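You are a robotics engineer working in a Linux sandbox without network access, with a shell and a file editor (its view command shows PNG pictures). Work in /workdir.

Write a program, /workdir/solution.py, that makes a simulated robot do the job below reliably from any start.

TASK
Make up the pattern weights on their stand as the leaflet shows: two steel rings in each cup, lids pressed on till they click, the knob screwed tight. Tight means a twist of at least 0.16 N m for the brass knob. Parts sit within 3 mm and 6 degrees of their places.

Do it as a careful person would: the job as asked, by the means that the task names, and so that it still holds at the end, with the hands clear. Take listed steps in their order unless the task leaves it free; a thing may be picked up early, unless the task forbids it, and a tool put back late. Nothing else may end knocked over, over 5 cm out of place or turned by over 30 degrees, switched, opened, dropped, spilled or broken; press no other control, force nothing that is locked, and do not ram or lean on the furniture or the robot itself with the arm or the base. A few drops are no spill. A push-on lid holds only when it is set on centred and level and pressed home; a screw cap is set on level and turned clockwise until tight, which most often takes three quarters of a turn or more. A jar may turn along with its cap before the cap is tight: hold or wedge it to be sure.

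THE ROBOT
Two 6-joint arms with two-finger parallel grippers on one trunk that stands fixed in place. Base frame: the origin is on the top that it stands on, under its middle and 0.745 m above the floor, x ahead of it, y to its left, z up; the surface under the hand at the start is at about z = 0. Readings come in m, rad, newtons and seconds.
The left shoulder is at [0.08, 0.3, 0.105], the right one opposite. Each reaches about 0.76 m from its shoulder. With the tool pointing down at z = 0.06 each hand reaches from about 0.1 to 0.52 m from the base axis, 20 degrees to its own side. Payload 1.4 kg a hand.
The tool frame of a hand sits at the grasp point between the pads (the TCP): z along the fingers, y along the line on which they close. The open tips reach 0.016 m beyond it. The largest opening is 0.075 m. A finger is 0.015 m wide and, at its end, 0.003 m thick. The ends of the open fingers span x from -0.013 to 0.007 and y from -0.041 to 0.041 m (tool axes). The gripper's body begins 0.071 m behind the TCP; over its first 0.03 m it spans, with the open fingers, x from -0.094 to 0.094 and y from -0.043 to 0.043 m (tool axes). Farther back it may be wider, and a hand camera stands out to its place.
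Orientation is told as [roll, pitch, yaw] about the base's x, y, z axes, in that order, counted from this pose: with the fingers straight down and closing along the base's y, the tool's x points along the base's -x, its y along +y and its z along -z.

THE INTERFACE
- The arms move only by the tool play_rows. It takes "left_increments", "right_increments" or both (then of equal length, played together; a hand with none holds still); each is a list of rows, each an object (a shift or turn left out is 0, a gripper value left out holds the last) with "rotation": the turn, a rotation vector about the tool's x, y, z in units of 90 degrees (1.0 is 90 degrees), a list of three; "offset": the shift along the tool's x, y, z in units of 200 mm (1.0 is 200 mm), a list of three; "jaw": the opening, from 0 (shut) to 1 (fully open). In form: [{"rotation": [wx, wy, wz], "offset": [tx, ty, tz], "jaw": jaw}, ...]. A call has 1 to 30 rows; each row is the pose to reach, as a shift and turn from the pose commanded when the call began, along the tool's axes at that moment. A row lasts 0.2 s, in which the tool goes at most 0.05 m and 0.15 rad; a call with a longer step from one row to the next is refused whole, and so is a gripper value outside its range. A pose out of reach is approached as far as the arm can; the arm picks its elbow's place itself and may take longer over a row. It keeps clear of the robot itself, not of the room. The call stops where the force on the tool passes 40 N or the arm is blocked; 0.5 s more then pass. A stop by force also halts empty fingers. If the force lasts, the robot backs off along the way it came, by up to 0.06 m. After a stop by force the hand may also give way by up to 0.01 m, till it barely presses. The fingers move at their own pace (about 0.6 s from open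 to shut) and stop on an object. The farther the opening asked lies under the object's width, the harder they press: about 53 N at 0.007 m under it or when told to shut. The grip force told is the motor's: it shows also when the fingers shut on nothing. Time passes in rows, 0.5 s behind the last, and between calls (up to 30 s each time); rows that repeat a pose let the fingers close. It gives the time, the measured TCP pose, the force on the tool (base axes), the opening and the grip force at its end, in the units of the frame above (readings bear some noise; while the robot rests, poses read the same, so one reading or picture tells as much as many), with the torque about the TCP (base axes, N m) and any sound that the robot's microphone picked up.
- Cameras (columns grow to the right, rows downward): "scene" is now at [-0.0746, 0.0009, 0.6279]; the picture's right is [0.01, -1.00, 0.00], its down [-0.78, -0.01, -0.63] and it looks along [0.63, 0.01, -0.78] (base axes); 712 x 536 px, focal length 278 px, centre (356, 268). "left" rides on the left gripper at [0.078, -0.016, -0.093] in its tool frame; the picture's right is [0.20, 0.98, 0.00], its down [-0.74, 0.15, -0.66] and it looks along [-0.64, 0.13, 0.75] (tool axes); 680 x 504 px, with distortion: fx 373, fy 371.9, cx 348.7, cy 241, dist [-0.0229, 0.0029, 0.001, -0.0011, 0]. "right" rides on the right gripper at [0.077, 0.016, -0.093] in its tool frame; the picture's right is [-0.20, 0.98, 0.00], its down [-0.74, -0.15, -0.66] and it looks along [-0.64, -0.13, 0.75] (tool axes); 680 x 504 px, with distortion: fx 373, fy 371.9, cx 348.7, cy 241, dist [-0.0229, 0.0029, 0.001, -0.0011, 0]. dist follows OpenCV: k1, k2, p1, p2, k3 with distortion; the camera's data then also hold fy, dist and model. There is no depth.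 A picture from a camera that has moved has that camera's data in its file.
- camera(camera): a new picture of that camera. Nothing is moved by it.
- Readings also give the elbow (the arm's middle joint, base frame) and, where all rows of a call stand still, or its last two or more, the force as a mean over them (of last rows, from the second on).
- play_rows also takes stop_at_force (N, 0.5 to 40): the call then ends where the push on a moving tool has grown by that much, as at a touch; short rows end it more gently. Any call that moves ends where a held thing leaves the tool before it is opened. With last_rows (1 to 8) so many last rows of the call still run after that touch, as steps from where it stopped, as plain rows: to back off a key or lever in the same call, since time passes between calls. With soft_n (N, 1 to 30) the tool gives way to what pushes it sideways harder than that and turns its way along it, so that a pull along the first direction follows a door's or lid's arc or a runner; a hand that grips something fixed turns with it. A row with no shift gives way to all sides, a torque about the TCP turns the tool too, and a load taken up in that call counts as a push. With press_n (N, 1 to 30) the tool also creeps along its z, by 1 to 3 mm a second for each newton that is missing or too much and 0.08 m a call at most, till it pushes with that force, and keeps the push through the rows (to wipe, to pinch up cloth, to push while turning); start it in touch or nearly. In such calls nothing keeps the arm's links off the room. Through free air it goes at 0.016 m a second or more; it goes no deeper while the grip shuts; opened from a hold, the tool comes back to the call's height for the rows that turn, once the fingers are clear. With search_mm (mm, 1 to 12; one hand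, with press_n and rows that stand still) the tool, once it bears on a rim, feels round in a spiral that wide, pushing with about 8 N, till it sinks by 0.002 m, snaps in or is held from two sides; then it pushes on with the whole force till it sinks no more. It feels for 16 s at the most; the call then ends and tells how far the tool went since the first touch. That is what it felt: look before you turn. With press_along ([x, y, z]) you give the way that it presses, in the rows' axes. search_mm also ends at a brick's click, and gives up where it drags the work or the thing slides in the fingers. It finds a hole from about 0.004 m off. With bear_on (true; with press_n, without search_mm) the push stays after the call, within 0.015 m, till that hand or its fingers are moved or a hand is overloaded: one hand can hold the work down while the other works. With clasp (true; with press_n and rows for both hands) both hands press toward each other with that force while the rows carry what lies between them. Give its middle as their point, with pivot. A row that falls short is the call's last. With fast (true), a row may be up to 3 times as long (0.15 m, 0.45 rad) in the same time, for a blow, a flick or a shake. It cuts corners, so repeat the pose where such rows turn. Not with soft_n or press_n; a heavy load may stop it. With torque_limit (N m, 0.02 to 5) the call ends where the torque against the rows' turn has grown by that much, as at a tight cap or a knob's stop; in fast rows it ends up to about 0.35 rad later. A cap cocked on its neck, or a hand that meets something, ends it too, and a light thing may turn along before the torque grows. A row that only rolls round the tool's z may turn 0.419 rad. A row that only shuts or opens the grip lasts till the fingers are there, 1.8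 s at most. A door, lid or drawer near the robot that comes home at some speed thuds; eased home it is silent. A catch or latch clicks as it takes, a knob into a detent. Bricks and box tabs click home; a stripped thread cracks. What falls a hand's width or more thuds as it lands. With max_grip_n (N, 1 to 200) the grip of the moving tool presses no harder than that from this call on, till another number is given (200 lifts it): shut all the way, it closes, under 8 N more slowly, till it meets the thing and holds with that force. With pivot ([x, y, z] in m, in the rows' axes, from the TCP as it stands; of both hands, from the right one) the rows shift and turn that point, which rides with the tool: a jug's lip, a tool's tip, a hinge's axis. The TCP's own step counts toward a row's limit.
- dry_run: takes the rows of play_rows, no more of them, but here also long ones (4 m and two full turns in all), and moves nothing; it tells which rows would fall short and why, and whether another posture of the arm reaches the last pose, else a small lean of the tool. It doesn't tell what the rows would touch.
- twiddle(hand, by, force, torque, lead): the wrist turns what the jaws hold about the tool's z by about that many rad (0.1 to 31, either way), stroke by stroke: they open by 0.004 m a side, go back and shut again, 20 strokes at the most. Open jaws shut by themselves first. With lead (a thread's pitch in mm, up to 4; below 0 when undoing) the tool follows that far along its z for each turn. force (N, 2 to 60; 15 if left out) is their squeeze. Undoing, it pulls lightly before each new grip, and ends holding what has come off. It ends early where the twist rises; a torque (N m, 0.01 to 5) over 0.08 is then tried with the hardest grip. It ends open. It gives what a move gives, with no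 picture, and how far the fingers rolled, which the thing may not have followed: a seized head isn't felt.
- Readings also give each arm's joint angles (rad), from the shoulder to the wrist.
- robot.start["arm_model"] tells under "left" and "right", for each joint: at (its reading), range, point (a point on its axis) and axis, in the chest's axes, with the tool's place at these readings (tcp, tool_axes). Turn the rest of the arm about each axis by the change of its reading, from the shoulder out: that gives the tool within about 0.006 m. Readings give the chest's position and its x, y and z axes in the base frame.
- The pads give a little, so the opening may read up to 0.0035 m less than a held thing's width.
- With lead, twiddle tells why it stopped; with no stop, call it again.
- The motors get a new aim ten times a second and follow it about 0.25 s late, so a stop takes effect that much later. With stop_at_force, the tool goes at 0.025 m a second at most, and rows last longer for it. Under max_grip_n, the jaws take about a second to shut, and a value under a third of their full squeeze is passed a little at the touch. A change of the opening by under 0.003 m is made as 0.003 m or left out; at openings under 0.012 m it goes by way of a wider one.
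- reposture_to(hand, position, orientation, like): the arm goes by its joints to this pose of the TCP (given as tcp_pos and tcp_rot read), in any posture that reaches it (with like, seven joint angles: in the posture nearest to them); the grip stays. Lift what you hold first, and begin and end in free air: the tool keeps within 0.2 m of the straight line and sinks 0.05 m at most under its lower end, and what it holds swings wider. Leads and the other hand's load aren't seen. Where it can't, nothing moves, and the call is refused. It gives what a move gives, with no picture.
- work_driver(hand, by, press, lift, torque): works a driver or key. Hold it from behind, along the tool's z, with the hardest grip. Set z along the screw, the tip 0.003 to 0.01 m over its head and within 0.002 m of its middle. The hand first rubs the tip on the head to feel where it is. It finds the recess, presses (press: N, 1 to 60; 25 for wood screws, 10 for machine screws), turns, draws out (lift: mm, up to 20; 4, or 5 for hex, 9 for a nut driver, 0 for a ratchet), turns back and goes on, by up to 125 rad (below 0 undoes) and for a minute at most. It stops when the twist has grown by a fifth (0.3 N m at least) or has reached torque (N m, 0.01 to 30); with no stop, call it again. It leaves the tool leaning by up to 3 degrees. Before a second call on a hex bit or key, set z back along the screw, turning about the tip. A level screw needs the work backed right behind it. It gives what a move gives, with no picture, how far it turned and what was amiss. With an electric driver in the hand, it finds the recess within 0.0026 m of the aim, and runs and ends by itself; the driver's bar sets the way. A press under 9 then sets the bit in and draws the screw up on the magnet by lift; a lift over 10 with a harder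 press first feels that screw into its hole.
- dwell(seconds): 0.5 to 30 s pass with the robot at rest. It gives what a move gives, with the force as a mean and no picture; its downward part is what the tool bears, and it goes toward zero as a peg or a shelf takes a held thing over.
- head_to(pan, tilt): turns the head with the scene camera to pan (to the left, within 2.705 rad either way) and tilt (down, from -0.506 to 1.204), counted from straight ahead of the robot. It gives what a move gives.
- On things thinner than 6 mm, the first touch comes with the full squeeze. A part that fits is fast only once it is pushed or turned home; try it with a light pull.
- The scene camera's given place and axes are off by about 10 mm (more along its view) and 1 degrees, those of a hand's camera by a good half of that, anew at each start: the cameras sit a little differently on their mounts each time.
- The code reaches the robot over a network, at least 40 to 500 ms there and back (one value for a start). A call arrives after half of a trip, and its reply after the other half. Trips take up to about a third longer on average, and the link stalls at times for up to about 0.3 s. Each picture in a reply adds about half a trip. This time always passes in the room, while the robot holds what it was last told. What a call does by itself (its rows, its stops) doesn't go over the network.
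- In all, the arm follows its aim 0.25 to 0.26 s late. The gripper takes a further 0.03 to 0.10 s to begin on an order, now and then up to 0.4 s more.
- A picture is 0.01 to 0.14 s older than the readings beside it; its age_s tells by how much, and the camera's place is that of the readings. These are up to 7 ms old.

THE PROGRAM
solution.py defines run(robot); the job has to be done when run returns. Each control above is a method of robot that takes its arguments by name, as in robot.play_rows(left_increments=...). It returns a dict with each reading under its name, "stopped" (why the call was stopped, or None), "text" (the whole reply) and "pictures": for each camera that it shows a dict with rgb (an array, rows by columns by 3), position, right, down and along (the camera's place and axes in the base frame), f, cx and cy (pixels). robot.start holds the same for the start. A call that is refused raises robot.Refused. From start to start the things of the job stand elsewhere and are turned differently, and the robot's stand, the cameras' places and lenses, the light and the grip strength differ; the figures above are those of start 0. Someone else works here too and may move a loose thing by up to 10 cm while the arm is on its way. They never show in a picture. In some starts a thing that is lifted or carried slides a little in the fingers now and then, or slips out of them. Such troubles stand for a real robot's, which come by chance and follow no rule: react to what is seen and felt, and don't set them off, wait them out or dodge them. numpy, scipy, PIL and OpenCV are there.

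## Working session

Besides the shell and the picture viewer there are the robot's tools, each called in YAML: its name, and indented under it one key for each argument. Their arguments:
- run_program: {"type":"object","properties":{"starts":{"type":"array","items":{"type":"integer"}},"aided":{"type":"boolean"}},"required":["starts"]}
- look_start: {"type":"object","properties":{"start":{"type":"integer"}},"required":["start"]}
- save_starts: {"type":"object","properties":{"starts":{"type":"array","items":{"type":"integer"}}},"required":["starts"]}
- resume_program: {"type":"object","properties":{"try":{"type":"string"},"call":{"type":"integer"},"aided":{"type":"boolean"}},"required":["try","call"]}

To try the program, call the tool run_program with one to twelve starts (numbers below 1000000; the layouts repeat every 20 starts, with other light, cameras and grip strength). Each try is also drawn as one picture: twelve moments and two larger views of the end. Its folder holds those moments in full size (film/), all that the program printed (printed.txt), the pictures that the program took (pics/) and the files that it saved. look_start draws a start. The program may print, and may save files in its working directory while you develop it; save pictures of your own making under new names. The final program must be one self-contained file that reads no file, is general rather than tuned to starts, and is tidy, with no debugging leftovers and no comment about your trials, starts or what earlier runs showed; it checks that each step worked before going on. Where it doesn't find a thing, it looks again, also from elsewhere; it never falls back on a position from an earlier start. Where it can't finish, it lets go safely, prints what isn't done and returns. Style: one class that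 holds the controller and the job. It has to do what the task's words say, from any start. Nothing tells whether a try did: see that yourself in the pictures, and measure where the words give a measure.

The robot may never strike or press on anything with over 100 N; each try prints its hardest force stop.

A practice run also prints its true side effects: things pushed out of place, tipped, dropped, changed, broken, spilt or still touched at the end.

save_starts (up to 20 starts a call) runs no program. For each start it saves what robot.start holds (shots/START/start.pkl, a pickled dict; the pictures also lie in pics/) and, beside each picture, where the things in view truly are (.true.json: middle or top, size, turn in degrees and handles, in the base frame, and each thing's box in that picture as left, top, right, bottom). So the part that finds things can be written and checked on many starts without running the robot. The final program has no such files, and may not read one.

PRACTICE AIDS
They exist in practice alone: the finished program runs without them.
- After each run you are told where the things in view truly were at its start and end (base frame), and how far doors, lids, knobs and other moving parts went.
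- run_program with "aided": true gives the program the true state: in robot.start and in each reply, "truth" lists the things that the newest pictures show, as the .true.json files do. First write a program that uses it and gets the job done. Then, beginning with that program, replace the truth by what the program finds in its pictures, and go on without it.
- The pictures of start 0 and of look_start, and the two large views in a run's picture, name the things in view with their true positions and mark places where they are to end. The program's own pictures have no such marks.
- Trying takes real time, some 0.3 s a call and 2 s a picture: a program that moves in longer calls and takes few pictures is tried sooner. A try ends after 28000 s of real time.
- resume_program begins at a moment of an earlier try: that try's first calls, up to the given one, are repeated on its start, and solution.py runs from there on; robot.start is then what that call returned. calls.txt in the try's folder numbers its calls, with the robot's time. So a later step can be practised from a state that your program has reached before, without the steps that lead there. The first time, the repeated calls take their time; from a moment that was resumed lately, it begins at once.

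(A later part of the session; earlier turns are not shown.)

```bash
cd /workdir && cat src/b.py
```

```text
# ---------------------------------------------------------------- the controller and the job

class PatternWeights:
    """Controls both arms and makes up the weights."""

    def __init__(self, robot):
        self.robot = robot
        self.reply = robot.start
        self.arms = {side: self.make_arm(side) for side in ('left', 'right')}
        self.greens = {}
        self.things = []
        self.sightings = []
        self.stand = None
        self.stack_top = BASE_TOP
        self.trays = []
        self.failed_grips = []
        self.done = []
        self.cup_turn = LEAD
        self.open_lids = 0
        self.stud = None
        self.knob_turned = 0.0

    def make_arm(self, side):
        model, mirror = self.reply['arm_model'][side], 1 if side == 'right' else -1
        chest = axes_pose(self.reply['chest position'], self.reply['chest axes'])
        axes = np.array(model['axis'])[JOINTS] @ chest[:3, :3].T
        arm = SimpleNamespace(
            side=side, mirror=mirror, errors=USUAL_ERRORS.copy(), mount_prior=None,
            held=None, jaw=FULL_OPENING,
            zero=np.array(model['at'])[JOINTS], limits=np.array(model['range'])[JOINTS],
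            points=apply(chest, np.array(model['point'])[JOINTS]),
            axes=axes / np.linalg.norm(axes, axis=1, keepdims=True),
            tool=chest @ axes_pose(model['tcp'], model['tool_axes']),
            mount=axes_pose([0.0773, 0.016 * mirror, -0.0933],
                            [(-0.2027 * mirror, 0.9792, 0), (-0.7385, -0.1529 * mirror, -0.6567),
                             (-0.6431, -0.133 * mirror, 0.7541)]))
        arm.told_mount = np.linalg.inv(self.read_pose(arm)) @ make_view(self.reply['pictures'][side]).camera
        self.rest_aim(arm)
        return arm

    # ------------------------------------------------------------ readings and motion

    def listen(self, reply):
        """Counts the lids that are heard to click home or to spring open."""
        heard = ' '.join(line for line in reply['text'].splitlines() if line.startswith('heard'))
        self.open_lids = max(self.open_lids + heard.count('pop') - heard.count('snap') - heard.count('click'), 0)
        return reply

    def read_pose(self, arm):
        roll, pitch, yaw = self.reply[f'{arm.side}_tcp_rot']
        return hand_pose(self.reply[f'{arm.side}_tcp_pos'], -pitch, yaw, roll)

    def joints(self, arm, read_pose=None):
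        """The joint readings, made finer by the tool pose that was read with them."""
        target = self.read_pose(arm) if read_pose is None else read_pose
        joints = np.array(self.reply[f'{arm.side}_joint angles'])[JOINTS]
        return joints + joint_step(arm, joints, target)[0]

    def tool(self, arm):
        return tool_pose(arm, self.joints(arm) - arm.errors[PLAY] * arm.trailing)

    def other(self, arm):
        return self.arms['left' if arm.side == 'right' else 'right']

    def opening(self, arm):
        return self.reply[f'{arm.side}_opening']

    def rest_aim(self, arm):
        """After a stop the robot counts its next rows from where the arm has got to."""
        arm.aim = self.joints(arm)
        arm.command = chain(arm, arm.aim)[0]
        arm.trailing = np.zeros(6)

    def play(self, arm, path, lead=True, **options):
        """Sends one row for each set of joint angles; tells whether all of them were played."""
        for first in range(0, len(path), 30):
            rows, start = [], arm.command
            for joints in path[first:first + 30]:
                arm.trailing = np.clip(arm.trailing + (joints - arm.aim) / 0.006, -1, 1) * lead
                arm.aim = joints
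                arm.command = chain(arm, joints + (TRAIL + arm.errors[PLAY]) * arm.trailing)[0]
                step = np.linalg.inv(start) @ arm.command
                rows.append({'offset': (step[:3, 3] / 0.2).tolist(), 'jaw': arm.jaw / FULL_OPENING,
                             'rotation': (turn_between(np.eye(4), step) / (np.pi / 2)).tolist()})
            self.reply = self.listen(self.robot.play_rows(**{f'{arm.side}_increments': rows}, **options))
            if self.reply['stopped'] or 'as far as the arm can' in self.reply['text']:
                self.rest_aim(arm)
                return False
        return True

    @staticmethod
    def swing_path(arm, start, end, pace=0.03):
        """Joint angles, one set a row, that ease from start to end."""
        tools = [chain(arm, joints)[0] for joints in np.linspace(start, end, 9)]
        need = max(max(np.linalg.norm(b[:3, 3] - a[:3, 3]), 0.3 * np.linalg.norm(turn_between(a, b)))
                   for a, b in zip(tools, tools[1:]))
        count = int(np.ceil(8 * need / pace)) + 1
        strides = np.r_[0.5, np.ones(count - 1), 0.5]
        return [start + (end - start) * share for share in np.cumsum(strides) / strides.sum()] + [end]

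    def line(self, arm, target, pace=0.015, **options):
        """Moves the tool straight to the target; tells whether it got there unstopped."""
        start = tool_pose(arm, arm.aim)
        step = np.r_[target[:3, 3] - start[:3, 3], turn_between(start, target)]
        count = int(max(np.linalg.norm(step[:3]), 0.15 * np.linalg.norm(step[3:])) / pace) + 1
        path = [arm.aim]
        for share in np.arange(1, count + 1) / count:
            path.append(solve_joints(arm, twist(step * share, start[:3, 3]) @ start, path[-1], 0.0))
            if path[-1] is None:
                return False
        return self.play(arm, path[1:] + path[-1:], **options)

    def shift(self, arm, offset, **options):
        return self.line(arm, pose(offset) @ tool_pose(arm, arm.aim), **options)

    def settle(self, arm, target, within=0.0012):
        """Brings the tool to a nearby target, with a dying shake that frees the joints of friction."""
        for _ in range(3):
            goal = solve_joints(arm, target, arm.aim, 0.0)
            if goal is None:
                return False
            sway = tip_slopes(arm, goal) * [[1], [1], [2]]
            stroke = min(TRAIL * list(product((1, -1), repeat=6)), key=lambda way: np.linalg.norm(sway @ way))
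            shake = [goal + stroke * size * (-1) ** (row // 2) for row, size in enumerate(np.linspace(2.0, 0.5, 18))]
            if not self.play(arm, self.swing_path(arm, arm.aim, goal)[:-2] + shake + [goal], lead=False):
                return False
            arm.command = chain(arm, (goal + self.joints(arm)) / 2)[0]
            if np.linalg.norm(self.tool(arm)[:3, 3] - target[:3, 3]) < within:
                break
        return True

    def set_jaw(self, arm, opening, **options):
        arm.jaw = float(np.clip(opening, 0, FULL_OPENING))
        self.play(arm, [arm.aim] * 3, **options)

    def obstacles(self, skip=None):
        """Upright cylinders (x, y, radius, top) around what stands on the table."""
        found = [(0, 0, 9, 0.013)]
        found += [(*thing.place[:2, 3], thing.kind.radius, thing.place[2, 3] + thing.kind.height)
                  for thing in self.things if thing is not skip]
        if self.stand:
            centre = self.stand.place[:2, 3]
            found += [(*centre, 0.008, ROD_TOP), (*centre, 0.033, self.stack_top)]
            found += [(*apply(self.stand.place, [x, y, 0])[:2], 0.047, BASE_TOP)
                      for x in (-0.063, 0, 0.063) for y in (-0.032, 0.032)]
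        return np.array(found)

    @staticmethod
    def clearance(tool, balls, obstacles):
        centres = apply(tool, balls[:, :3])[:, None]
        beside = np.maximum(flat_distance(centres[..., :2], obstacles[:, :2]) - obstacles[:, 2], 0)
        above = np.maximum(centres[..., 2] - obstacles[:, 3], 0)
        return (np.hypot(beside, above) - balls[:, 3:]).min()

    @staticmethod
    def clears_arm(arm, joints):
        """The camera, on its stalk, has to stay off the arm's own base."""
        return flat_distance((chain(arm, joints)[0] @ arm.mount)[:3, 3], arm.points[0]) > 0.13

    def reachable(self, arm, target):
        joints = solve_joints(arm, target)
        return joints if joints is not None and self.clears_arm(arm, joints) else None

    def swing(self, arm, goal):
        """Swings the arm to these joint angles, by way of a raised posture where needed."""
        obstacles = self.obstacles()
        start = arm.aim
        up, down = np.r_[start[0], RAISED], np.r_[goal[0], RAISED]
        paths, scores = [], []
        for stops in ([goal], [up, goal], [down, goal], [up, down, goal]):
            path = sum((self.swing_path(arm, a, b) for a, b in zip([start] + stops, stops)), [])
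            gaps = [self.clearance(tool_pose(arm, joints), HAND_BALLS, obstacles) for joints in [start] + path]
            paths.append(path)
            scores.append(min(min(gaps) - min(0.025, gaps[0] - 0.002, gaps[-1] - 0.002), 0)
                          - 0.01 * (not all(self.clears_arm(arm, joints) for joints in path)))
            if scores[-1] == 0:
                break
        return self.play(arm, paths[int(np.argmax(scores))]) and self.catch_up(arm)

    def catch_up(self, arm, within=0.003):
        """Where a free hand has come to rest well off its aim, it goes on from there to the aim."""
        if np.linalg.norm(tip_slopes(arm, arm.aim) @ (self.joints(arm) - arm.aim)) < within:
            return True
        arm.command = chain(arm, self.joints(arm) + (TRAIL + arm.errors[PLAY]) * arm.trailing)[0]
        return self.play(arm, [arm.aim] * 3)

    def travel(self, arm, target):
        goal = solve_joints(arm, target, margin=0.02)
        return goal is not None and self.swing(arm, goal)

    def park(self, arm, outward=0.4):
        goal = np.r_[-outward * arm.mirror, RAISED]
        if np.abs(goal - arm.aim).max() > 0.05:
            self.swing(arm, goal)

    def vantage(self, arm, point, pitch, swivel=0.0, distance=0.24, lift=0.0, wary=False):
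        """Joint angles, as near to the wish as can be, from which the camera sees a point.

        The point shows beyond the fingertips, or with lift so many radians nearer to them.
        A wary hand stays above the rod or well away from it, as the stand may have been moved.
        """
        obstacles = self.obstacles()
        changes = [(lean, turn, farther) for lean in np.arange(-0.75, 0.5, 0.15)
                   for turn in np.arange(-1.6, 1.7, 0.2) for farther in (-0.05, 0, 0.05)]
        for lean, turn, farther in sorted(changes, key=lambda c: 2 * abs(c[0]) + abs(c[1]) + 6 * abs(c[2])):
            heading, slant = bearing(arm, point) + swivel + turn, pitch + lean + 0.4 + lift
            eye = point + (distance + farther) * (np.cos(slant) * UP - np.sin(slant) * toward(heading))
            target = hand_pose((0, 0, 0), pitch + lean, heading)
            target[:3, 3] = eye - apply(target, arm.mount[:3, 3])
            if wary and target[2, 3] < ROD_TOP + 0.025 and flat_distance(target[:3, 3], point) < 0.155:
                continue
            if flat_distance(eye, arm.points[0]) > 0.12 and self.clearance(target, HAND_BALLS, obstacles) > 0.03:
                joints = self.reachable(arm, target)
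                if joints is not None:
                    return joints
        return None

    # ------------------------------------------------------------ seeing

    def scene_view(self):
        view = make_view(self.listen(self.robot.camera(camera='scene'))['pictures']['scene'])
        self.greens.setdefault('scene', table_green(view))
        return view

    def hand_view(self, arm):
        view = make_view(self.listen(self.robot.camera(camera=arm.side))['pictures'][arm.side])
        view.joints = self.joints(arm, view.camera @ np.linalg.inv(arm.told_mount))
        view.trailing = arm.trailing
        view.tool = tool_pose(arm, view.joints - arm.errors[PLAY] * arm.trailing)
        if arm.mount_prior is None:
            self.find_mount(arm, view)
        view.camera = camera_pose(arm, view.joints, view.trailing)[0]
        view = without(view, cover(view, self.finger_solids(arm, view.tool), 4))
        view.hidden[415:] = True
        if arm.side not in self.greens:
            self.greens[arm.side] = table_green(view)
        return view

    def finger_solids(self, arm, tool, sides=(1, -1)):
        half = [0, self.opening(arm) / 2, 0]
        return [apply(tool, (solid + half) * [1, side, 1]) for solid in FINGER_SOLIDS for side in sides]

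    def find_mount(self, arm, view):
        """Finds how the camera sits on the hand from where it sees the fingers."""
        view.camera = arm.mount
        fingers, eye = finger_shape(self.opening(arm), arm.mirror), arm.mount[:3, 3]
        right, down, along = arm.mount[:3, :3].T
        starts = search(view, fingers, [pose(along * depth) for depth in np.linspace(-0.012, 0.012, 7)],
                        shift_grid((right, 0.016, 0.0007), (down, 0.016, 0.0007)))
        fit = best_fit(view, fingers, np.eye(4), starts[:3], ERROR_SPREAD[SEAT], (8, 5, 3, 2, 2), eye)
        correction = np.linalg.inv(fit.place)
        arm.errors[SEAT] = np.r_[apply(correction, eye) - eye, turn_between(np.eye(4), correction)]
        arm.mount_prior = arm.errors[SEAT].copy(), fit.certainty
        return fit

    @staticmethod
    def fit_part(view, kind, point, doubt=1.0, reach=0.012):
        """Fits a part that stands near the point; doubt widens the spread of height and tilt."""
        ray = point - view.camera[:3, 3]
        step = 2.2 * np.linalg.norm(ray) / view.focal[0]
        shifts = shift_grid(((1, 0, 0), reach, step), ((0, 1, 0), reach, step))
        yaws = np.arange(8) * SIXTH / 8 if kind.hexagonal else [0.0]
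        starts = search(view, kind.shape, [upright([*point[:2], TRAY_FLOOR], yaw) for yaw in yaws], shifts)
        if starts:
            deeper = [pose(ray / ray[2] * 0.001 * doubt * k) @ starts[0] for k in (-3, -1.5, 0, 1.5, 3)]
            starts = search(view, kind.shape, deeper, shifts[np.abs(shifts).max(1) < 0.004])[:3]
        spread = [0.01, 0.01, 0.002 * doubt, 0.008 * doubt, 0.008 * doubt, 0.1]
        return best_fit(view, kind.shape, None, starts, spread)

    def parts_in(self, view, green, doubt=1.0):
        """The parts that a view shows clearly, each with its name and fit."""
        fits = [(name, self.fit_part(view, kind, point, doubt))
                for hue, point, _ in colour_spots(view, green) for name, kind in KINDS.items()
                if kind.hue == hue and np.linalg.norm(point - view.camera[:3, 3]) < 0.4]
        taken, found = [], []
        for name, fit in sorted(fits, key=lambda entry: -support(entry[1])):
            kind = KINDS[name]
            if (fit.quality < 0.7 or not shows_rims(view, kind.shape, fit.place)
                    or any(flat_distance(fit.place[:3, 3], point) < 0.03 for point in taken)):
                continue
            taken.append(fit.place[:3, 3])
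            if seen_share(view, kind.shape, fit.place) > 0.5 and green_around(view, green, kind, fit.place) > 0.3:
                found.append((name, fit))
        return found

    def note_part(self, name, place):
        """Enters a part in the map, or gives the entry that it already has."""
        for thing in self.things:
            if thing.name == name and flat_distance(thing.place[:3, 3], place[:3, 3]) < 0.03:
                return thing
        thing = SimpleNamespace(name=name, kind=KINDS[name], place=upright([*place[:2, 3], TRAY_FLOOR], yaw_of(place)))
        self.things.append(thing)
        return thing

    def fit_stand(self, view, reach, doubt=1.0, place=None):
        """Fits the stand within reach of a place, by default where it was last known to be."""
        model, place = stand_shape(self.stack_top), self.stand.place if place is None else place
        if self.stack_top > BASE_TOP:
            stack = apply(place, lathe([(31, BASE_TOP / MM), (31, self.stack_top / MM)]))
            view = without(view, cover(view, [stack]) & ~cover(view, [apply(place, rod) for rod in model.solids[1:]], 6))
        step = max(0.001, reach / 24)
        places = [pose(rise * doubt * UP) @ place @ upright((0, 0, 0), yaw)
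                  for rise in (-0.002, 0, 0.002) for yaw in np.array([-1, 0, 1]) * reach]
        starts = search(view, model, places, shift_grid(((1, 0, 0), reach, step), ((0, 1, 0), reach, step)))
        spread = [reach, reach, 0.002 * doubt, 0.006 * doubt, 0.006 * doubt, 2 * reach]
        return best_fit(view, model, place, starts[:3], spread, (6, 4, 3, 2, 2))

    def spot_stand(self):
        """Finds the stand roughly, with the scene camera and the arms out of its way."""
        for arm in self.arms.values():
            self.park(arm, 0.9)
        view = self.scene_view()
        score, place = stand_spot(view, self.greens['scene'])
        if score < 0.4:
            raise RuntimeError('the stand is not to be seen')
        self.stand = SimpleNamespace(kind=None, place=place)
        return view

    def view_stand(self, arm, pitch, swivel, doubt):
        """A view of the whole stand and its fit; a stand that was moved is sought anew."""
        for _ in range(3):
            goal = self.vantage(arm, self.stand.place[:3, 3] + 0.04 * UP, pitch, swivel, 0.33, 0.2, wary=True)
            if goal is not None and self.swing(arm, goal):
                view = self.hand_view(arm)
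                fit = self.fit_stand(view, 0.05, doubt)
                if fit.quality > 0.68:
                    return view, fit
            self.spot_stand()
            swivel += 0.15
        raise RuntimeError('the stand could not be measured')

    # ------------------------------------------------------------ calibration

    def sight(self, arm, view, fits):
        """Takes a view, with the things that were fitted in it, into the calibration."""
        self.sightings.append(SimpleNamespace(arm=arm, view=view, pairs=self.paired(fits), jitter=np.zeros(6)))
        view.slopes = None
        self.adjust()

    def paired(self, fits):
        """The matches of the good fits, each turned into the frame that its thing has in the map."""
        pairs = []
        for thing, fit in fits:
            if fit.quality > 0.68 and fit.count > 25:
                turned = yaw_of(fit.place) - yaw_of(thing.place)
                if thing.kind is None or thing.kind.hexagonal:
                    turned -= wrap(turned, SIXTH)
                fit.matches[0].points = apply(upright((0, 0, 0), turned), fit.matches[0].points)
                pairs.append((thing, fit.matches[0]))
        return pairs

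    def review_sightings(self):
        """Fits everything anew in each view, now that the cameras' places are nearly known."""
        spread = [0.003, 0.003, 0.002, 0.005, 0.005, 0.02]
        for sighting in self.sightings:
            view = sighting.view
            models = [(thing, stand_shape(BASE_TOP)) for thing, _ in sighting.pairs if thing.kind is None]
            models += [(thing, thing.kind.shape) for thing in self.things]
            sighting.pairs = self.paired([
                (thing, refine([view], model, thing.place, spread, (3, 2, 2))) for thing, model in models
                if seen_share(view, model, thing.place) > 0.5
                and np.linalg.norm(thing.place[:3, 3] - view.camera[:3, 3]) < 0.42])
        self.adjust()
        confirmed = [thing for sighting in self.sightings for thing, _ in sighting.pairs]
        self.things = [thing for thing in self.things if any(thing is other for other in confirmed)]

    def adjust(self):
        """Fits the arms' errors and the things' places to all sightings, and drops false ones."""
        while True:
            for _ in range(4):
                misfits = self.adjust_once()
            worst = max(misfits, key=lambda misfit: misfit[0], default=(0.0,))
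            if worst[0] < 2.0:
                return
            worst[1].pairs = [pair for pair in worst[1].pairs if pair is not worst[2]]

    def adjust_once(self):
        arms = list(self.arms.values())
        things = list({id(thing): thing for s in self.sightings for thing, _ in s.pairs}.values())
        sizes = [len(USUAL_ERRORS)] * len(arms) + [3] * len(things) + [6] * len(self.sightings)
        owners = arms + things + self.sightings
        columns = {id(owner): slice(end - size, end) for owner, size, end in zip(owners, sizes, np.cumsum(sizes))}
        normal, pull, misfits = np.eye(sum(sizes)), np.zeros(sum(sizes)), []
        for arm in arms:
            certainty, expected = np.diag(ERROR_SPREAD ** -2), USUAL_ERRORS.copy()
            at_rest = np.c_[(twist_basis(-arm.tool[:3, 3]) @ chain(arm, arm.zero)[1])[:3], np.eye(3, 15)]
            certainty += at_rest.T @ at_rest / 0.008 ** 2
            if arm.mount_prior:
                expected[SEAT], certainty[SEAT, SEAT] = arm.mount_prior
            normal[columns[id(arm)], columns[id(arm)]] = certainty
            pull[columns[id(arm)]] = certainty @ (expected - arm.errors)
        for sighting in self.sightings:
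            own = columns[id(sighting)]
            normal[own, own], pull[own] = np.diag(VIEW_SPREAD ** -2), -sighting.jitter / VIEW_SPREAD ** 2
            camera, by_errors = camera_pose(sighting.arm, sighting.view.joints, sighting.view.trailing)
            sighting.view.camera = twist(sighting.jitter, camera[:3, 3]) @ camera
            for pair in sighting.pairs:
                thing, match = pair
                errors, slopes = edge_errors(match, thing.place)
                basis = np.zeros((6, len(pull)))
                basis[:, columns[id(sighting.arm)]] = -by_errors
                basis[:, own] = -twist_basis(camera[:3, 3])
                basis[:, columns[id(thing)]] = twist_basis(thing.place[:3, 3])[:, [0, 1, 5]]
                if thing.kind and not thing.kind.hexagonal:
                    basis[:, columns[id(thing)].stop - 1] = 0
                weighted = slopes.T * match.weights / 4
                normal += basis.T @ (weighted @ slopes) @ basis
                pull += basis.T @ (weighted @ errors)
                misfits.append((np.sqrt(np.average(errors ** 2, weights=match.weights)), sighting, pair))
        step = np.linalg.solve(normal, pull)
        for arm in arms:
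            arm.errors += step[columns[id(arm)]]
        for sighting in self.sightings:
            sighting.jitter += step[columns[id(sighting)]]
        for thing in things:
            x, y, yaw = step[columns[id(thing)]]
            thing.place = upright(thing.place[:3, 3] + [x, y, 0], yaw_of(thing.place) + yaw)
        return misfits

    def calibrate(self):
        """Learns the errors of each arm from views of its tray and of the stand, and maps the parts."""
        for arm in self.arms.values():
            self.play(arm, self.swing_path(arm, arm.aim, np.r_[arm.aim[0], RAISED]))
        spots = colour_spots(self.spot_stand(), self.greens['scene'])
        spots = np.array([point for _, point, score in spots if score > 0.55])
        for arm in self.arms.values():
            middle = np.median(spots[(self.stand.place[1, 3] - spots[:, 1]) * arm.mirror > 0.08], 0)
            self.trays.append(middle)
            for pitch, swivel, distance, doubt in ((0.0, 0.0, 0.25, 5), (0.3, 0.5, 0.23, 5),
                                                   (0.3, -0.5, 0.23, 3), (0.65, 0.0, 0.19, 2)):
                goal = self.vantage(arm, middle, pitch, swivel, distance, 0.08)
                if goal is not None and self.swing(arm, goal):
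                    view = self.hand_view(arm)
                    self.sight(arm, view, [(self.note_part(name, fit.place), fit)
                                           for name, fit in self.parts_in(view, self.greens[arm.side], doubt)])
            for index, (pitch, swivel) in enumerate(((0.35, 0.0), (0.5, 0.6), (0.5, -0.6))):
                view, fit = self.view_stand(arm, pitch, swivel, 2)
                if flat_distance(fit.place[:3, 3], self.stand.place[:3, 3]) > (0.01 if index else 0.025):
                    self.stand = SimpleNamespace(kind=None, place=upright([*fit.place[:2, 3], 0], yaw_of(fit.place)))
                self.sight(arm, view, [(self.stand, fit)])
            self.park(arm)
        self.review_sightings()
```

```bash
cd /workdir && sed -n 1,330p src/c.py
```

```text
    # ------------------------------------------------------------ finding things again

    def look_around(self, arm, point):
        """Maps the parts near a point from two sides, which also tells how high they lie."""
        seen = []
        for swivel in (0.5, -0.5):
            goal = self.vantage(arm, point, 0.3, swivel, 0.23, 0.08)
            if goal is not None and self.swing(arm, goal):
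                view = self.hand_view(arm)
                seen += [(name, sighted(view, fit.place[:3, 3]), yaw_of(fit.place))
                         for name, fit in self.parts_in(view, self.greens[arm.side], 3)]
        for name, (centre, _), yaw in seen:
            if flat_distance(centre, self.on_rod(0)) > 0.03:
                rays = [ray for other, ray, _ in seen if other == name and flat_distance(ray[0], centre) < 0.02]
                place = upright(blend(*rays, (TRAY_FLOOR / 2 * UP, np.outer(UP, UP) / 0.004 ** 2)), yaw)
                self.things = [thing for thing in self.things if flat_distance(thing.place[:3, 3], centre) > 0.025]
                self.note_part(name, place).place = place
        self.park(arm)

    def seek(self, name, last_seen):
        """Looks for a part that the map lacks: where its colour shows, and where it was last."""
        known = sum(thing.name == name for thing in self.things)
        for arm in self.arms.values():
            self.park(arm, 0.9)
        mapped = np.array([thing.place[:3, 3] for thing in self.things] + [self.on_rod(0)])
        spots = [point for hue, point, _ in colour_spots(self.scene_view(), self.greens['scene'])
                 if hue == KINDS[name].hue and flat_distance(mapped, point).min() > 0.035]
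        spots = sorted(spots, key=lambda point: flat_distance(point, last_seen))
        around = [last_seen + 0.09 * toward(angle) for angle in np.arange(4) * np.pi / 2]
        self.debug('say', 'seek', name, last_seen * 1e3, np.array(spots) * 1e3)
        for point in spots[:1] + [last_seen] + spots[1:5] + around + self.trays:
            self.look_around(self.arms['left' if point[1] > self.on_rod(0)[1] else 'right'], point * [1, 1, 0])
            if sum(thing.name == name for thing in self.things) > known:
                return

    def seek_stand(self, arm):
        """Finds the stand anew, with the camera of an empty hand."""
        self.spot_stand()
        for swivel in (0.4, -0.4):
            fit = self.view_stand(arm, 0.45, swivel, 1)[1]
            self.stand.place = upright([*fit.place[:2, 3], 0], yaw_of(fit.place))

    # ------------------------------------------------------------ taking a part

    @staticmethod
    def tip_pose(point, pitch, heading):
        """The tool pose that has the tips of the pads at the point."""
        tool = hand_pose((0, 0, 0), pitch, heading)
        tool[:3, 3] = point - apply(tool, FINGERTIP)
        return tool

    def grip_pose(self, kind, place, pitch, heading):
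        return self.tip_pose(place[:3, 3] + kind.pinch * UP, pitch, heading)

    @staticmethod
    def lowest_tip(pitch):
        """How low the fingertips get on the rod before its top meets the gripper."""
        return ROD_TOP + 0.003 - (FINGERTIP[2] + ROOT_PLATE) / np.cos(pitch)

    def on_rod(self, height):
        return self.stand.place[:3, 3] + height * UP

    def rod_headings(self, arm, turn=None):
        """Headings of the hand at the rod, the best first; a hexagon's turn on the stand narrows them."""
        straight = bearing(arm, self.on_rod(0))
        if turn is None:
            return straight + np.array([0, 0.25, -0.25, 0.5, -0.5])
        nearest = wrap(yaw_of(self.stand.place) + turn + np.pi / 2 - straight, SIXTH)
        return straight + np.array([nearest, nearest - np.sign(nearest) * SIXTH])

    def rod_heading(self, arm, kind, pitch):
        """The best heading with which a part, held at this pitch, goes over the rod and down it."""
        for heading in self.rod_headings(arm, self.cup_turn if kind.hexagonal else None):
            tips = [self.on_rod(height + kind.pinch) for height in (ROD_TOP + 2 * HOVER, self.stack_top)]
            if all(self.reachable(arm, self.tip_pose(tip, pitch, heading)) is not None for tip in tips):
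                return heading
        return None

    def rod_pitches(self, arm, kind):
        """Pitches that suit the rod, first those that bring the part nearest to its place."""
        def drop(pitch):
            return max(self.lowest_tip(pitch) - kind.pinch - self.stack_top, 0), abs(pitch - 0.69)
        return [pitch for pitch in sorted((0.62, 0.7, 0.76, 0.85), key=drop)
                if self.rod_heading(arm, kind, pitch) is not None]

    def plan_grip(self, arm, thing, pitches):
        """The best grip that keeps fingers and camera off the other things, or None."""
        kind, straight = thing.kind, bearing(arm, thing.place[:3, 3])
        if kind.hexagonal:
            turns = wrap(yaw_of(thing.place) + np.pi / 2 - straight, SIXTH) + SIXTH * np.arange(-2, 3)
        else:
            turns = np.arange(-1.6, 1.7, 0.16)
        obstacles, plans = self.obstacles(skip=thing), []
        half = [0, kind.width / 2 + GAP, 0, 0]
        fingers = np.vstack([(FINGER_BALLS + half) * [1, side, 1, 1] for side in (1, -1)])
        for (rank, pitch), heading in product(enumerate(pitches), straight + turns):
            tool = self.grip_pose(kind, thing.place, pitch, heading)
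            gap = min(self.clearance(tool, fingers, obstacles[1:]), self.clearance(tool, BODY_BALLS, obstacles))
            failures = sum(flat_distance(point, thing.place[:3, 3]) < 0.03 and abs(wrap(heading - tried)) < 0.4
                           for point, tried in self.failed_grips)
            if gap > 0.002:
                cost = 0.3 * rank + abs(heading - straight) + 150 * max(0.007 - gap, 0) + 2 * failures
                plans.append(SimpleNamespace(cost=cost, arm=arm, thing=thing, pitch=pitch, heading=heading, tool=tool))
        for plan in sorted(plans, key=lambda plan: plan.cost):
            if all(self.reachable(arm, pose(rise * UP) @ plan.tool) is not None for rise in (0, 0.06)):
                return plan
        return None

    def plan_fetch(self, things, for_rod):
        """The best grip on one of the things: one that suits the rod, or else any."""
        kind = things[0].kind
        for arm in (self.arms[kind.side], self.other(self.arms[kind.side])):
            pitches = self.rod_pitches(arm, kind) if for_rod else (0.45, 0.25, 0.0)
            plans = [plan for plan in (self.plan_grip(arm, thing, pitches) for thing in things) if plan]
            if plans:
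                return min(plans, key=lambda plan: plan.cost + 5 * plan.thing.place[0, 3])
        return None

    def take(self, arm, thing, pitch, heading):
        """Looks at a part from just above, grips it and lifts it; tells whether it is held."""
        kind = thing.kind
        arm.jaw = min(kind.width + 2 * GAP, FULL_OPENING)
        above = pose((kind.height - kind.pinch + 0.022) * UP) @ self.grip_pose(kind, thing.place, pitch, heading)
        if not self.travel(arm, pose(0.025 * UP) @ above) or not self.line(arm, above):
            return False
        view = self.hand_view(arm)
        fit = self.fit_part(view, kind, thing.place[:3, 3])
        self.debug('hover', view, thing, fit)
        if fit.quality < 0.58:
            return False
        thing.place = upright(blend((thing.place[:3, 3], MAP_CERTAINTY), sighted(view, fit.place[:3, 3])),
                              yaw_of(fit.place))
        if kind.hexagonal:
            heading += wrap(yaw_of(thing.place) + np.pi / 2 - heading, SIXTH)
        if not self.straddle(arm, thing, pitch, heading):
            return False
        self.set_jaw(arm, 0.0, max_grip_n=FIRM_GRIP)
        in_hand = np.linalg.inv(self.tool(arm)) @ upright(thing.place[:3, 3], heading + np.pi / 2)
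        in_hand[1, 3] = 0.0
        arm.held = SimpleNamespace(name=thing.name, kind=kind, in_hand=in_hand, pitch=pitch, bias=np.zeros(3))
        return self.holds(arm) and self.shift(arm, 0.06 * UP) and self.holds(arm)

    def straddle(self, arm, thing, pitch, heading):
        """Lowers the open fingers each side of a part.

        Beside a flat part they rest on the floor, which shows how deep it lies and so how far ahead.
        """
        kind = thing.kind
        for _ in range(3):
            grip = self.grip_pose(kind, thing.place, pitch, heading)
            self.settle(arm, pose((kind.height - kind.pinch + 0.01) * UP) @ grip)
            for depth in (0.004, 0.008) if kind.pinch == 0 else (0.0,):
                self.line(arm, pose(-depth * UP) @ grip, stop_at_force=10)
                self.debug('grip', arm, thing, grip)
                tip = apply(self.tool(arm), FINGERTIP)
                too_high = tip[2] - thing.place[2, 3] - kind.pinch
                if too_high + depth > 0.0015:
                    break
            if kind.pinch > 0 or too_high > 0.0055:
                return too_high < 0.004
            view = self.hand_view(arm)
            fit = self.fit_part(view, kind, thing.place[:3, 3])
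            self.debug('hover', view, thing, fit)
            if fit.quality < 0.55:
                return False
            thing.place = upright(blend(sighted(view, fit.place[:3, 3]), (tip, np.outer(UP, UP) / 0.0003 ** 2)))
            self.debug('say', 'ahead', (thing.place[:3, 3] - tip) @ upright(UP, heading)[:3, :3] * 1e3)
            if abs((thing.place[:3, 3] - tip) @ toward(heading)) < 0.0022:
                return True
            self.shift(arm, 0.01 * UP)
        return False

    def holds(self, arm):
        return abs(self.opening(arm) - arm.held.kind.width) < 0.005

    def release(self, arm):
        self.set_jaw(arm, arm.held.kind.width + 2 * GAP)
        arm.held = None

    def put_down(self, arm):
        """Sets the held part down on a free spot, from where a grip for the rod can be had."""
        held = arm.held
        self.park(arm, 0.9)
        grid, hues, seen = table_map(self.scene_view(), 0.0)
        free = share_under(disc(0.06, 61), hue_names(hues, self.greens['scene']) == 'green', seen & (grid[..., 0] > 0.15))
        spots = grid[::5, ::5][free[::5, ::5] > 0.97]
        spots = sorted(spots, key=lambda spot: abs(flat_distance(spot, arm.points[0]) - 0.33)
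                       + 0.3 * flat_distance(spot, self.on_rod(0)))
        obstacles = self.obstacles()[1:]
        for spot in spots:
            place = upright(spot, bearing(arm, spot) + np.pi / 2)
            tool = place @ np.linalg.inv(held.in_hand)
            if (self.clearance(tool, HAND_BALLS, obstacles) > 0.02 and self.reachable(arm, tool) is not None
                    and self.plan_fetch([SimpleNamespace(kind=held.kind, place=place)], True)):
                self.travel(arm, pose(0.04 * UP) @ tool)
                self.line(arm, pose(-0.004 * UP) @ tool, stop_at_force=8)
                place = self.tool(arm) @ held.in_hand
                self.note_part(held.name, place).place[2, 3] = place[2, 3]
                self.release(arm)
                self.shift(arm, 0.05 * UP)
                return
        raise RuntimeError(f'there is no free spot for the {held.name}')

    def fetch(self, name):
        """Gets a part into a hand so that it can go onto the rod, and gives that hand."""
        for _ in range(7):
            things = [thing for thing in self.things if thing.name == name]
            if not things:
                self.seek(name, self.trays[KINDS[name].side == 'right'])
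                continue
            direct = self.plan_fetch(things, True)
            plan = direct or self.plan_fetch(things, False)
            if plan is None:
                break
            arm, thing = plan.arm, plan.thing
            self.debug('say', 'fetch', name, arm.side, thing.place[:3, 3] * 1e3, plan.pitch, round(np.degrees(plan.heading)))
            if flat_distance(thing.place[:3, 3], self.other(arm).points[0]) < 0.45:
                self.park(self.other(arm), 0.9)
            else:
                self.watch(self.other(arm))
            taken = self.take(arm, thing, plan.pitch, plan.heading)
            self.things = [other for other in self.things if other is not thing]
            if taken and direct:
                return arm
            if taken:
                self.put_down(arm)
                continue
            self.debug('say', 'TAKE FAILED', self.opening(arm))
            self.failed_grips.append((thing.place[:3, 3], plan.heading))
            if arm.held:
                self.release(arm)
            self.shift(arm, 0.05 * UP)
            self.seek(name, thing.place[:3, 3])
        raise RuntimeError(f'the {name} could not be found or gripped')

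    # ------------------------------------------------------------ threading

    def see_held(self, arm):
        """A view by the hand's own camera, which tells how the part sits in the fingers now."""
        view, held = self.hand_view(arm), arm.held
        guess, tip = view.tool @ held.in_hand, apply(view.tool, FINGERTIP)
        across, forward, up = guess[:3, :3].T
        tipped = [twist(np.r_[0, 0, 0, across * angle], tip) @ guess for angle in np.linspace(-0.4, 0.4, 11)]
        shifts = shift_grid((up, 0.007, 0.0005), (across, 0.001, 0.0005))
        starts = [start for depth in np.linspace(-0.006, 0.006, 5)
                  for start in search(view, held.kind.shape, pose(depth * forward) @ tipped, shifts)[:2]]
        fit = best_fit(view, held.kind.shape, guess, starts, [0.001, 0.003, 0.005, 0.2, 0.01, 0.01], (3, 2, 2))
        if fit.quality > 0.6:
            place = fit.place.copy()
            place[:3, 3] = blend((guess[:3, 3], MAP_CERTAINTY / 2), sighted(view, place[:3, 3]))
            held.in_hand = np.linalg.inv(view.tool) @ place
        return view, fit

    def see_held_from_side(self, arm):
        """A view of the held part by the other hand's camera."""
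        view, tool, model = self.hand_view(self.other(arm)), self.tool(arm), arm.held.kind.shape
        near_side = np.sign(apply(np.linalg.inv(tool), view.camera[:3, 3])[1])
        view = without(view, cover(view, self.finger_solids(arm, tool, [near_side]), 3))
        guess = tool @ arm.held.in_hand
        shifts = shift_grid(*((axis, 0.006, 0.0005) for axis in view.camera[:3, :2].T))
        return view, best_fit(view, model, guess, search(view, model, [guess], shifts),
                              [0.003] * 3 + [0.01] * 3, (3, 2, 2))

    def watch(self, arm):
        """Puts the idle hand's camera where it sees the rod from the side."""
        goal = self.vantage(arm, self.on_rod(0.155), 0.6, 0.0, 0.28, 0.15, wary=True)
        arm.jaw = FULL_OPENING
        if goal is None:
            self.park(arm)
        elif np.abs(goal - arm.aim).max() > 0.01:
            self.swing(arm, goal)

    def measure_miss(self, arm):
        """How far the held part is from the rod's top, by two cameras that look across each other.

        It is None where neither of them sees both the part and the stand.
        """
        misses = []
        for view, part in (self.see_held(arm), self.see_held_from_side(arm)):
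            place = part.place if part.quality > 0.6 else self.tool(arm) @ arm.held.in_hand
            stand = self.fit_stand(without(view, cover(view, [apply(place, arm.held.kind.shape.solids[0])])), 0.006)
            self.debug('miss', view, part, stand)
            if part.quality > 0.6 and stand.quality > 0.6:
                point, certainty = sighted(view, part.place[:3, 3])
                misses.append((point - apply(stand.place, ROD_TOP * UP), certainty))
        expected = apply(self.tool(arm), arm.held.in_hand[:3, 3]) - self.on_rod(ROD_TOP) - arm.held.bias
        return blend((expected, MAP_CERTAINTY / 4), *misses) if misses else None

    def over_rod(self, arm, heading, height):
        """The tool pose that has the held part level on the rod's axis, so high over its top."""
        part = upright(self.on_rod(ROD_TOP + height) + arm.held.bias, heading + np.pi / 2)
        return part @ np.linalg.inv(arm.held.in_hand)

    def aim(self, arm):
        """Brings the held part just over the rod and centres it; gives the hand's heading, or None."""
        heading = self.rod_heading(arm, arm.held.kind, arm.held.pitch)
        self.watch(self.other(arm))
        if heading is None or not self.travel(arm, self.over_rod(arm, heading, 2 * HOVER)):
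            return None
        self.settle(arm, self.over_rod(arm, heading, HOVER), 0.003)
        for _ in range(4):
            miss = self.measure_miss(arm) if self.holds(arm) else None
            if miss is None:
                return None
            part = self.tool(arm) @ arm.held.in_hand
            arm.held.bias = part[:3, 3] - miss - self.on_rod(ROD_TOP)
            self.debug('aim', arm, miss, part)
            if flat_distance(miss, 0) > 0.001 or tilt_of(part) > 0.04:
                if not self.settle(arm, self.over_rod(arm, heading, HOVER), 0.001):
                    return None
            if flat_distance(miss, 0) < 0.0035 and tilt_of(part) < 0.12:
                return heading
        return None

    def held_height(self, arm):
        """How high the held part's underside is over the rod's top."""
        return apply(self.tool(arm), arm.held.in_hand[:3, 3])[2] - arm.held.bias[2] - ROD_TOP

    def lower(self, arm, heading, height):
        """Lowers the held part along the rod; tells whether it got there freely."""
        target = self.over_rod(arm, heading, height)
        ok = self.line(arm, target, 0.008, stop_at_force=10)
        self.debug('lower', arm, ok, target)
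        return ok and self.held_height(arm) - height < 0.005

    def slide_on(self, arm, heading):
        """Lowers the held part over the rod, to its place or as near as the hand gets, and lets go."""
        in_hand, kind = arm.held.in_hand, arm.held.kind
        lowest = max((in_hand[2, 3] + ROOT_PLATE) / in_hand[2, 2] + 0.004,
```

```bash
cd /workdir && sed -n 330,650p src/c.py
```

```text
        lowest = max((in_hand[2, 3] + ROOT_PLATE) / in_hand[2, 2] + 0.004,
                     self.stack_top - kind.sinks + 0.002 - ROD_TOP)
        for height in (-0.009, -0.022, lowest):
            if not self.lower(arm, heading, height):
                if self.held_height(arm) > -0.016:
                    return False
                break
        self.release(arm)
        self.leave_rod(arm, heading)
        return True

    def leave_rod(self, arm, heading):
        """Takes the open hand up from the stack and back off the rod."""
        self.shift(arm, 0.025 * UP)
        self.shift(arm, 0.02 * UP - 0.07 * toward(heading))

    def mount(self, name, put_on):
        """Fetches a part and puts it onto the rod, anew where it is lost or misses; gives the hand."""
        arm = self.fetch(name)
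        for attempt in range(8):
            heading = self.aim(arm)
            if heading is not None and put_on(arm, heading):
                return arm
            self.debug('say', 'MOUNT FAILED', heading, self.opening(arm), self.stack())
            where = apply(self.tool(arm), FINGERTIP)
            if flat_distance(where, self.on_rod(0)) < 0.02 and where[2] < ROD_TOP + 2 * HOVER:
                self.shift(arm, (ROD_TOP + 2 * HOVER - where[2]) * UP)
            if not self.holds(arm):
                self.release(arm)
                if flat_distance(where, self.on_rod(0)) < 0.01 and name != 'knob' and self.inspect(arm, name):
                    return arm
                self.seek(name, where)
                arm = self.fetch(name)
            elif attempt % 2:
                self.put_down(arm)
                arm = self.fetch(name)
            elif heading is None:
                self.seek_stand(self.other(arm))
        raise RuntimeError(f'the {name} would not go onto the rod')

    # ------------------------------------------------------------ checking the stack

    def seat_height(self, name):
        """Where the underside of the next part belongs."""
        if name == 'ring':
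            return self.stack_top - CUP_DEPTH + self.done[-1:].count('ring') * KINDS['ring'].height
        return self.stack_top - KINDS[name].sinks

    def fit_on_rod(self, view, model, height, hexagonal):
        yaws = yaw_of(self.stand.place) + (np.arange(8) * SIXTH / 8 if hexagonal else np.zeros(1))
        starts = search(view, model, [upright(self.on_rod(height), yaw) for yaw in yaws],
                        shift_grid((UP, 0.008, 0.001), (view.camera[:3, 0], 0.003, 0.001)))
        fit = best_fit(view, model, None, starts[:3], [0.0007, 0.0007, 0.003, 0.02, 0.02, 0.1])
        self.debug('inspect', None, view, fit, height)
        return fit

    def inspect(self, arm, name):
        """How far the topmost part lies above its place and is turned from it; None if it is not seen."""
        kind, height = KINDS[name], self.seat_height(name)
        arm.jaw = FULL_OPENING
        for swivel in (0.0, 0.5, -0.5):
            goal = self.vantage(arm, self.on_rod(height + 0.015), 0.4, swivel, 0.22, -0.08)
            if goal is None or not self.swing(arm, goal):
                continue
            view, model, level = self.hand_view(arm), kind.shape, height
            view = without(view, cover(view, [apply(self.stand.place, rod)
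                                              for rod in stand_shape(height + kind.height).solids[1:]], 3))
            if name == 'ring':
                cup = self.fit_on_rod(view, CUP, self.stack_top - CUP_HEIGHT, True)
                if cup.quality < 0.6:
                    continue
                level += cup.place[2, 3] + CUP_HEIGHT - self.stack_top
                model = shape(rims=RING.creases + RING.rims)
                view = without(view, ~cover(view, [apply(cup.place, loop(23.5, CUP_HEIGHT / MM, 6))], 0))
            fit = self.fit_on_rod(view, model, level, kind.hexagonal)
            if fit.quality > (0.7 if kind.hexagonal else 0.5) and (name != 'ring' or fit.place[2, 3] > level - 0.0045):
                return SimpleNamespace(rise=fit.place[2, 3] - level,
                                       turn=wrap(yaw_of(fit.place) - yaw_of(self.stand.place), SIXTH))
        return None

    def square(self, rim):
        """Turns a cup, and the lid that lies on it, into line by gripping their flats from the side."""
        obstacles, height = self.obstacles(), rim - 0.006
        for arm in self.arms.values():
            self.park(arm)
        for pitch, arm in product((0.7, 0.85, 1.0, 1.1), self.arms.values()):
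            for heading in self.rod_headings(arm, LEAD):
                grip = self.tip_pose(self.on_rod(height) + 0.003 * toward(heading), pitch, heading)
                entry = pose(0.02 * UP - 0.07 * toward(heading)) @ grip
                if (self.lowest_tip(pitch) > height - 0.005 or self.clearance(grip, BODY_BALLS, obstacles) < 0.001
                        or self.reachable(arm, grip) is None or self.reachable(arm, entry) is None):
                    continue
                arm.jaw = FULL_OPENING
                self.debug('say', 'square', arm.side, pitch, np.degrees(heading))
                if self.travel(arm, entry) and self.line(arm, grip, stop_at_force=10) and self.settle(arm, grip, 0.002):
                    self.set_jaw(arm, 0.0, max_grip_n=30)
                    self.set_jaw(arm, FULL_OPENING)
                self.line(arm, entry)
                return self.park(arm)

    # ------------------------------------------------------------ pressing a lid on

    @staticmethod
    def pushing(arm, joints, force):
        """The joints' aims that make the fingertips, where they rest, push straight down with this force."""
        return joints - force * tip_slopes(arm, joints)[2] / STIFFNESS

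    def plan_press(self, height):
        """The arm, pitch and heading that can push hardest on the stack at this height."""
        plans = []
        for arm, pitch in product(self.arms.values(), (0.6, 0.75, 0.92)):
            for heading in self.rod_headings(arm):
                joints = self.reachable(arm, self.tip_pose(self.on_rod(height), pitch, heading))
                entry = self.on_rod(height + 0.03) - 0.07 * toward(heading)
                if (joints is None or self.lowest_tip(pitch) > height - 0.004
                        or self.reachable(arm, self.tip_pose(entry, pitch, heading)) is None):
                    continue
                aims = [self.pushing(arm, joints, force) for force in PUSHES]
                possible = sum(self.clears_arm(arm, aim) and aim[3] < arm.limits[3, 1] - 0.03 for aim in aims)
                plans.append((possible, -pitch, -len(plans), arm, heading))
        if not plans:
            raise RuntimeError('no hand reaches the lid to press it')
        possible, pitch, _, arm, heading = max(plans)
        return arm, -pitch, heading, PUSHES[:max(possible, 1)]

    def press(self, height, opening):
        """Pushes on the stack, with a fingertip each side of the rod, ever harder until a lid clicks."""
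        arm, pitch, heading, forces = self.plan_press(height)
        self.debug('press', arm, pitch, heading, forces)
        self.watch(self.other(arm))
        above = self.tip_pose(self.on_rod(height + 0.012), pitch, heading)
        arm.jaw = opening
        if self.travel(arm, pose(0.018 * UP - 0.07 * toward(heading)) @ above) and self.line(arm, above):
            self.settle(arm, above, 0.002)
            self.shift(arm, -0.015 * UP, pace=0.005)
            touch = self.joints(arm)
            for force in forces:
                ramp = np.linspace(0, force, int(force / 2) + 1)
                pulse = [self.pushing(arm, touch, push) for push in np.r_[ramp[1:], ramp[::-1]]]
                if self.open_lids == 0 or not self.play(arm, pulse):
                    break
        self.leave_rod(arm, heading)
        return self.open_lids == 0

    # ------------------------------------------------------------ screwing the knob on

    def heading_now(self, arm):
        return wrap(yaw_of(self.tool(arm)) + np.pi)

    def circle(self, arm, grip_at, heading, pace, rest=1, **options):
        """Sets the jaws and turns the hand about the rod to this heading; tells whether it got there."""
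        start, path = wrap(yaw_of(tool_pose(arm, arm.aim)) + np.pi), [arm.aim]
        for between in np.linspace(start, heading, int(abs(heading - start) / pace) + 2)[1:]:
            path.append(solve_joints(arm, grip_at(between), path[-1], 0.0))
            if path[-1] is None:
                return False
        return self.play(arm, path + path[-1:] * rest, **options)

    def stroke_range(self, arm, grip_at):
        """The lowest and highest heading of a stroke, or None where there is no room for one."""
        headings = [heading for heading in bearing(arm, self.on_rod(0)) + np.arange(-0.9, 1.0, 0.05)
                    if abs(heading) < 1.9 and self.reachable(arm, grip_at(heading)) is not None]
        return (headings[0], headings[-1]) if len(headings) > 4 else None

    def start_knob(self, arm, heading):
        """Sets the knob onto the stud, turns it until its thread takes, and tries it with a light pull."""
        pressed = partial(self.over_rod, arm, height=-0.010)
        low, high = self.stroke_range(arm, pressed) or (heading, heading)
        self.lower(arm, heading, -0.008)
        self.park(self.other(arm))
        self.debug('knob', arm, 'set')
        if self.held_height(arm) > -0.002:
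            self.circle(arm, pressed, min(heading + 0.4, high), 0.04)
            self.debug('knob', arm, 'back')
        self.circle(arm, pressed, max(heading - 0.7, low), 0.04)
        self.debug('knob', arm, 'turned')
        self.knob_turned, before = heading - self.heading_now(arm), self.held_height(arm)
        self.stud = apply(self.tool(arm), arm.held.in_hand[:3, 3]) * [1, 1, 0] + (KNOB_PINCH + arm.held.bias[2]) * UP
        self.rest_aim(arm)
        self.shift(arm, 0.008 * UP)
        self.debug('knob', arm, 'pulled')
        if not self.holds(arm) or before > -0.001 or self.held_height(arm) > before + 0.003:
            return False
        self.shift(arm, -0.008 * UP)
        self.release(arm)
        return True

    def wind_back(self, arm, grip_at, heading):
        """Opens the fingers, takes the hand round to the start of a stroke, and tells them to shut."""
        arm.jaw = KINDS['knob'].width + 0.012
        if self.circle(arm, grip_at, heading, 0.125):
            self.catch_up(arm, 0.002)
        else:
            self.settle(arm, grip_at(self.heading_now(arm) - 0.05), 0.002)
        arm.jaw = 0.0
        return self.heading_now(arm)

    def run_knob_down(self, arm, grip_at):
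        """Spins the knob down its thread with a grip so light that it slips where the knob seats."""
        low, high = self.stroke_range(arm, grip_at)
        for _ in range(60):
            start = self.wind_back(arm, grip_at, high)
            whole = self.circle(arm, grip_at, max(low, start - (FREE_RUN - self.knob_turned)), 0.11, max_grip_n=14)
            self.debug('knob', arm, 'stroke')
            self.knob_turned += start - self.heading_now(arm)
            if self.reply['stopped'] or self.knob_turned > FREE_RUN - 0.2:
                return
            if not whole:
                low = self.heading_now(arm) + 0.1

    def twist_on(self, arm):
        return self.reply[f'{arm.side}_torque'][2]

    def tighten_knob(self, arm, grip_at):
        """Turns the knob on until the twist, less the arm's own friction, is ample.

        The steps are brisk, as the weights creep round for as long as the knob rubs on them.
        """
        low, high = self.stroke_range(arm, grip_at)
        high = self.wind_back(arm, grip_at, high)
        arm.jaw, idle = KINDS['knob'].width + 0.012, []
        for heading in np.linspace(high, low, 5)[1:]:
            if not self.circle(arm, grip_at, heading, 0.1, 4):
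                low = self.heading_now(arm) + 0.1
                break
            idle.append(self.twist_on(arm))
        friction, twist_felt, turned, strained = max(np.median(idle or [0]), 0.03), 0.0, 0.0, 0.0
        self.debug('say', 'friction', np.array(idle) * 100)
        while turned < 4 * np.pi:
            heading = self.wind_back(arm, grip_at, high)
            self.set_jaw(arm, 0.0, max_grip_n=KNOB_GRIP)
            if abs(self.opening(arm) - KINDS['knob'].width) > 0.005 or heading < low + 0.2:
                return False
            while heading > low + 0.15:
                step = min(0.9 if twist_felt < TIGHT / 3 else 0.45, heading - low)
                heading, turned = heading - step, turned + step
                if not self.circle(arm, grip_at, heading, 0.23, 4, fast=True):
                    break
                twist_felt = self.twist_on(arm) - friction
                self.debug('knob', arm, 'tighten')
                strained = strained + step if twist_felt > 0.6 * TIGHT else 0.0
                if twist_felt > TIGHT or strained > 1.7:
                    return True
        return False

    def screw_knob(self):
        arm = self.mount('knob', self.start_knob)
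        self.checkpoint('knob started')
        grips = [partial(self.tip_pose, self.stud, pitch) for pitch in (0.7, 0.85)]
        grip_at = next((grip for grip in grips if np.ptp(self.stroke_range(arm, grip) or 0) > 1.1), grips[-1])
        if not self.stroke_range(arm, grip_at):
            raise RuntimeError('the hand has no room to turn the knob')
        self.run_knob_down(arm, grip_at)
        self.checkpoint('knob run down')
        tight = self.tighten_knob(arm, grip_at)
        self.set_jaw(arm, KINDS['knob'].width + 2 * GAP)
        self.leave_rod(arm, self.heading_now(arm))
        self.park(arm)
        if not tight:
            raise RuntimeError('the knob did not come tight')
        if self.open_lids and not self.press(self.stack_top, 0.036):
            raise RuntimeError('a lid sprang open under the knob')

    # ------------------------------------------------------------ the job

    def add_part(self, name):
        """Puts the next part in its place on the stack, and presses it home if it is a lid."""
        kind = KINDS[name]
        arm = self.mount(name, self.slide_on)
        for attempt in range(4):
            error = self.inspect(arm, name)
            if error is None:
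                raise RuntimeError(f'the {name} is not to be seen in its place')
            if kind.hexagonal and attempt < 3 and (error.rise > 0.004 or abs(error.turn - LEAD) > 0.05 + 0.015 * attempt):
                self.square(self.stack_top + CUP_HEIGHT * name.endswith('cup'))
            elif name.endswith('lid'):
                self.open_lids = 1
                if self.press(self.seat_height(name) + kind.height, 0.03):
                    break
                self.square(self.stack_top)
            else:
                break
        else:
            raise RuntimeError(f'the {name} did not click home')
        if kind.hexagonal:
            self.cup_turn = error.turn if name.endswith('cup') else LEAD
        self.stack_top = max(self.stack_top, self.seat_height(name) + kind.height)

    def clear_away(self):
        """Lets go of whatever a hand still has, on the table, and raises both hands."""
        for arm in self.arms.values():
            tip = apply(self.tool(arm), FINGERTIP)
            if self.stand and flat_distance(tip, self.on_rod(0)) < 0.02 and tip[2] < ROD_TOP + HOVER:
                if arm.held:
                    self.release(arm)
                self.set_jaw(arm, FULL_OPENING)
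                self.leave_rod(arm, self.heading_now(arm))
            if arm.held and self.holds(arm):
                self.put_down(arm)
            self.park(arm)

    def do_job(self):
        try:
            self.calibrate()
            for name in STEPS[len(self.done):]:
                if name == 'knob':
                    self.screw_knob()
                else:
                    self.add_part(name)
                self.done.append(name)
                self.checkpoint(name)
        except (RuntimeError, self.robot.Refused) as trouble:
            print(f'Not done: {", ".join(STEPS[len(self.done):])} ({trouble}).')
        try:
            self.clear_away()
        except (RuntimeError, self.robot.Refused) as trouble:
            print(f'The hands could not be cleared ({trouble}).')
```

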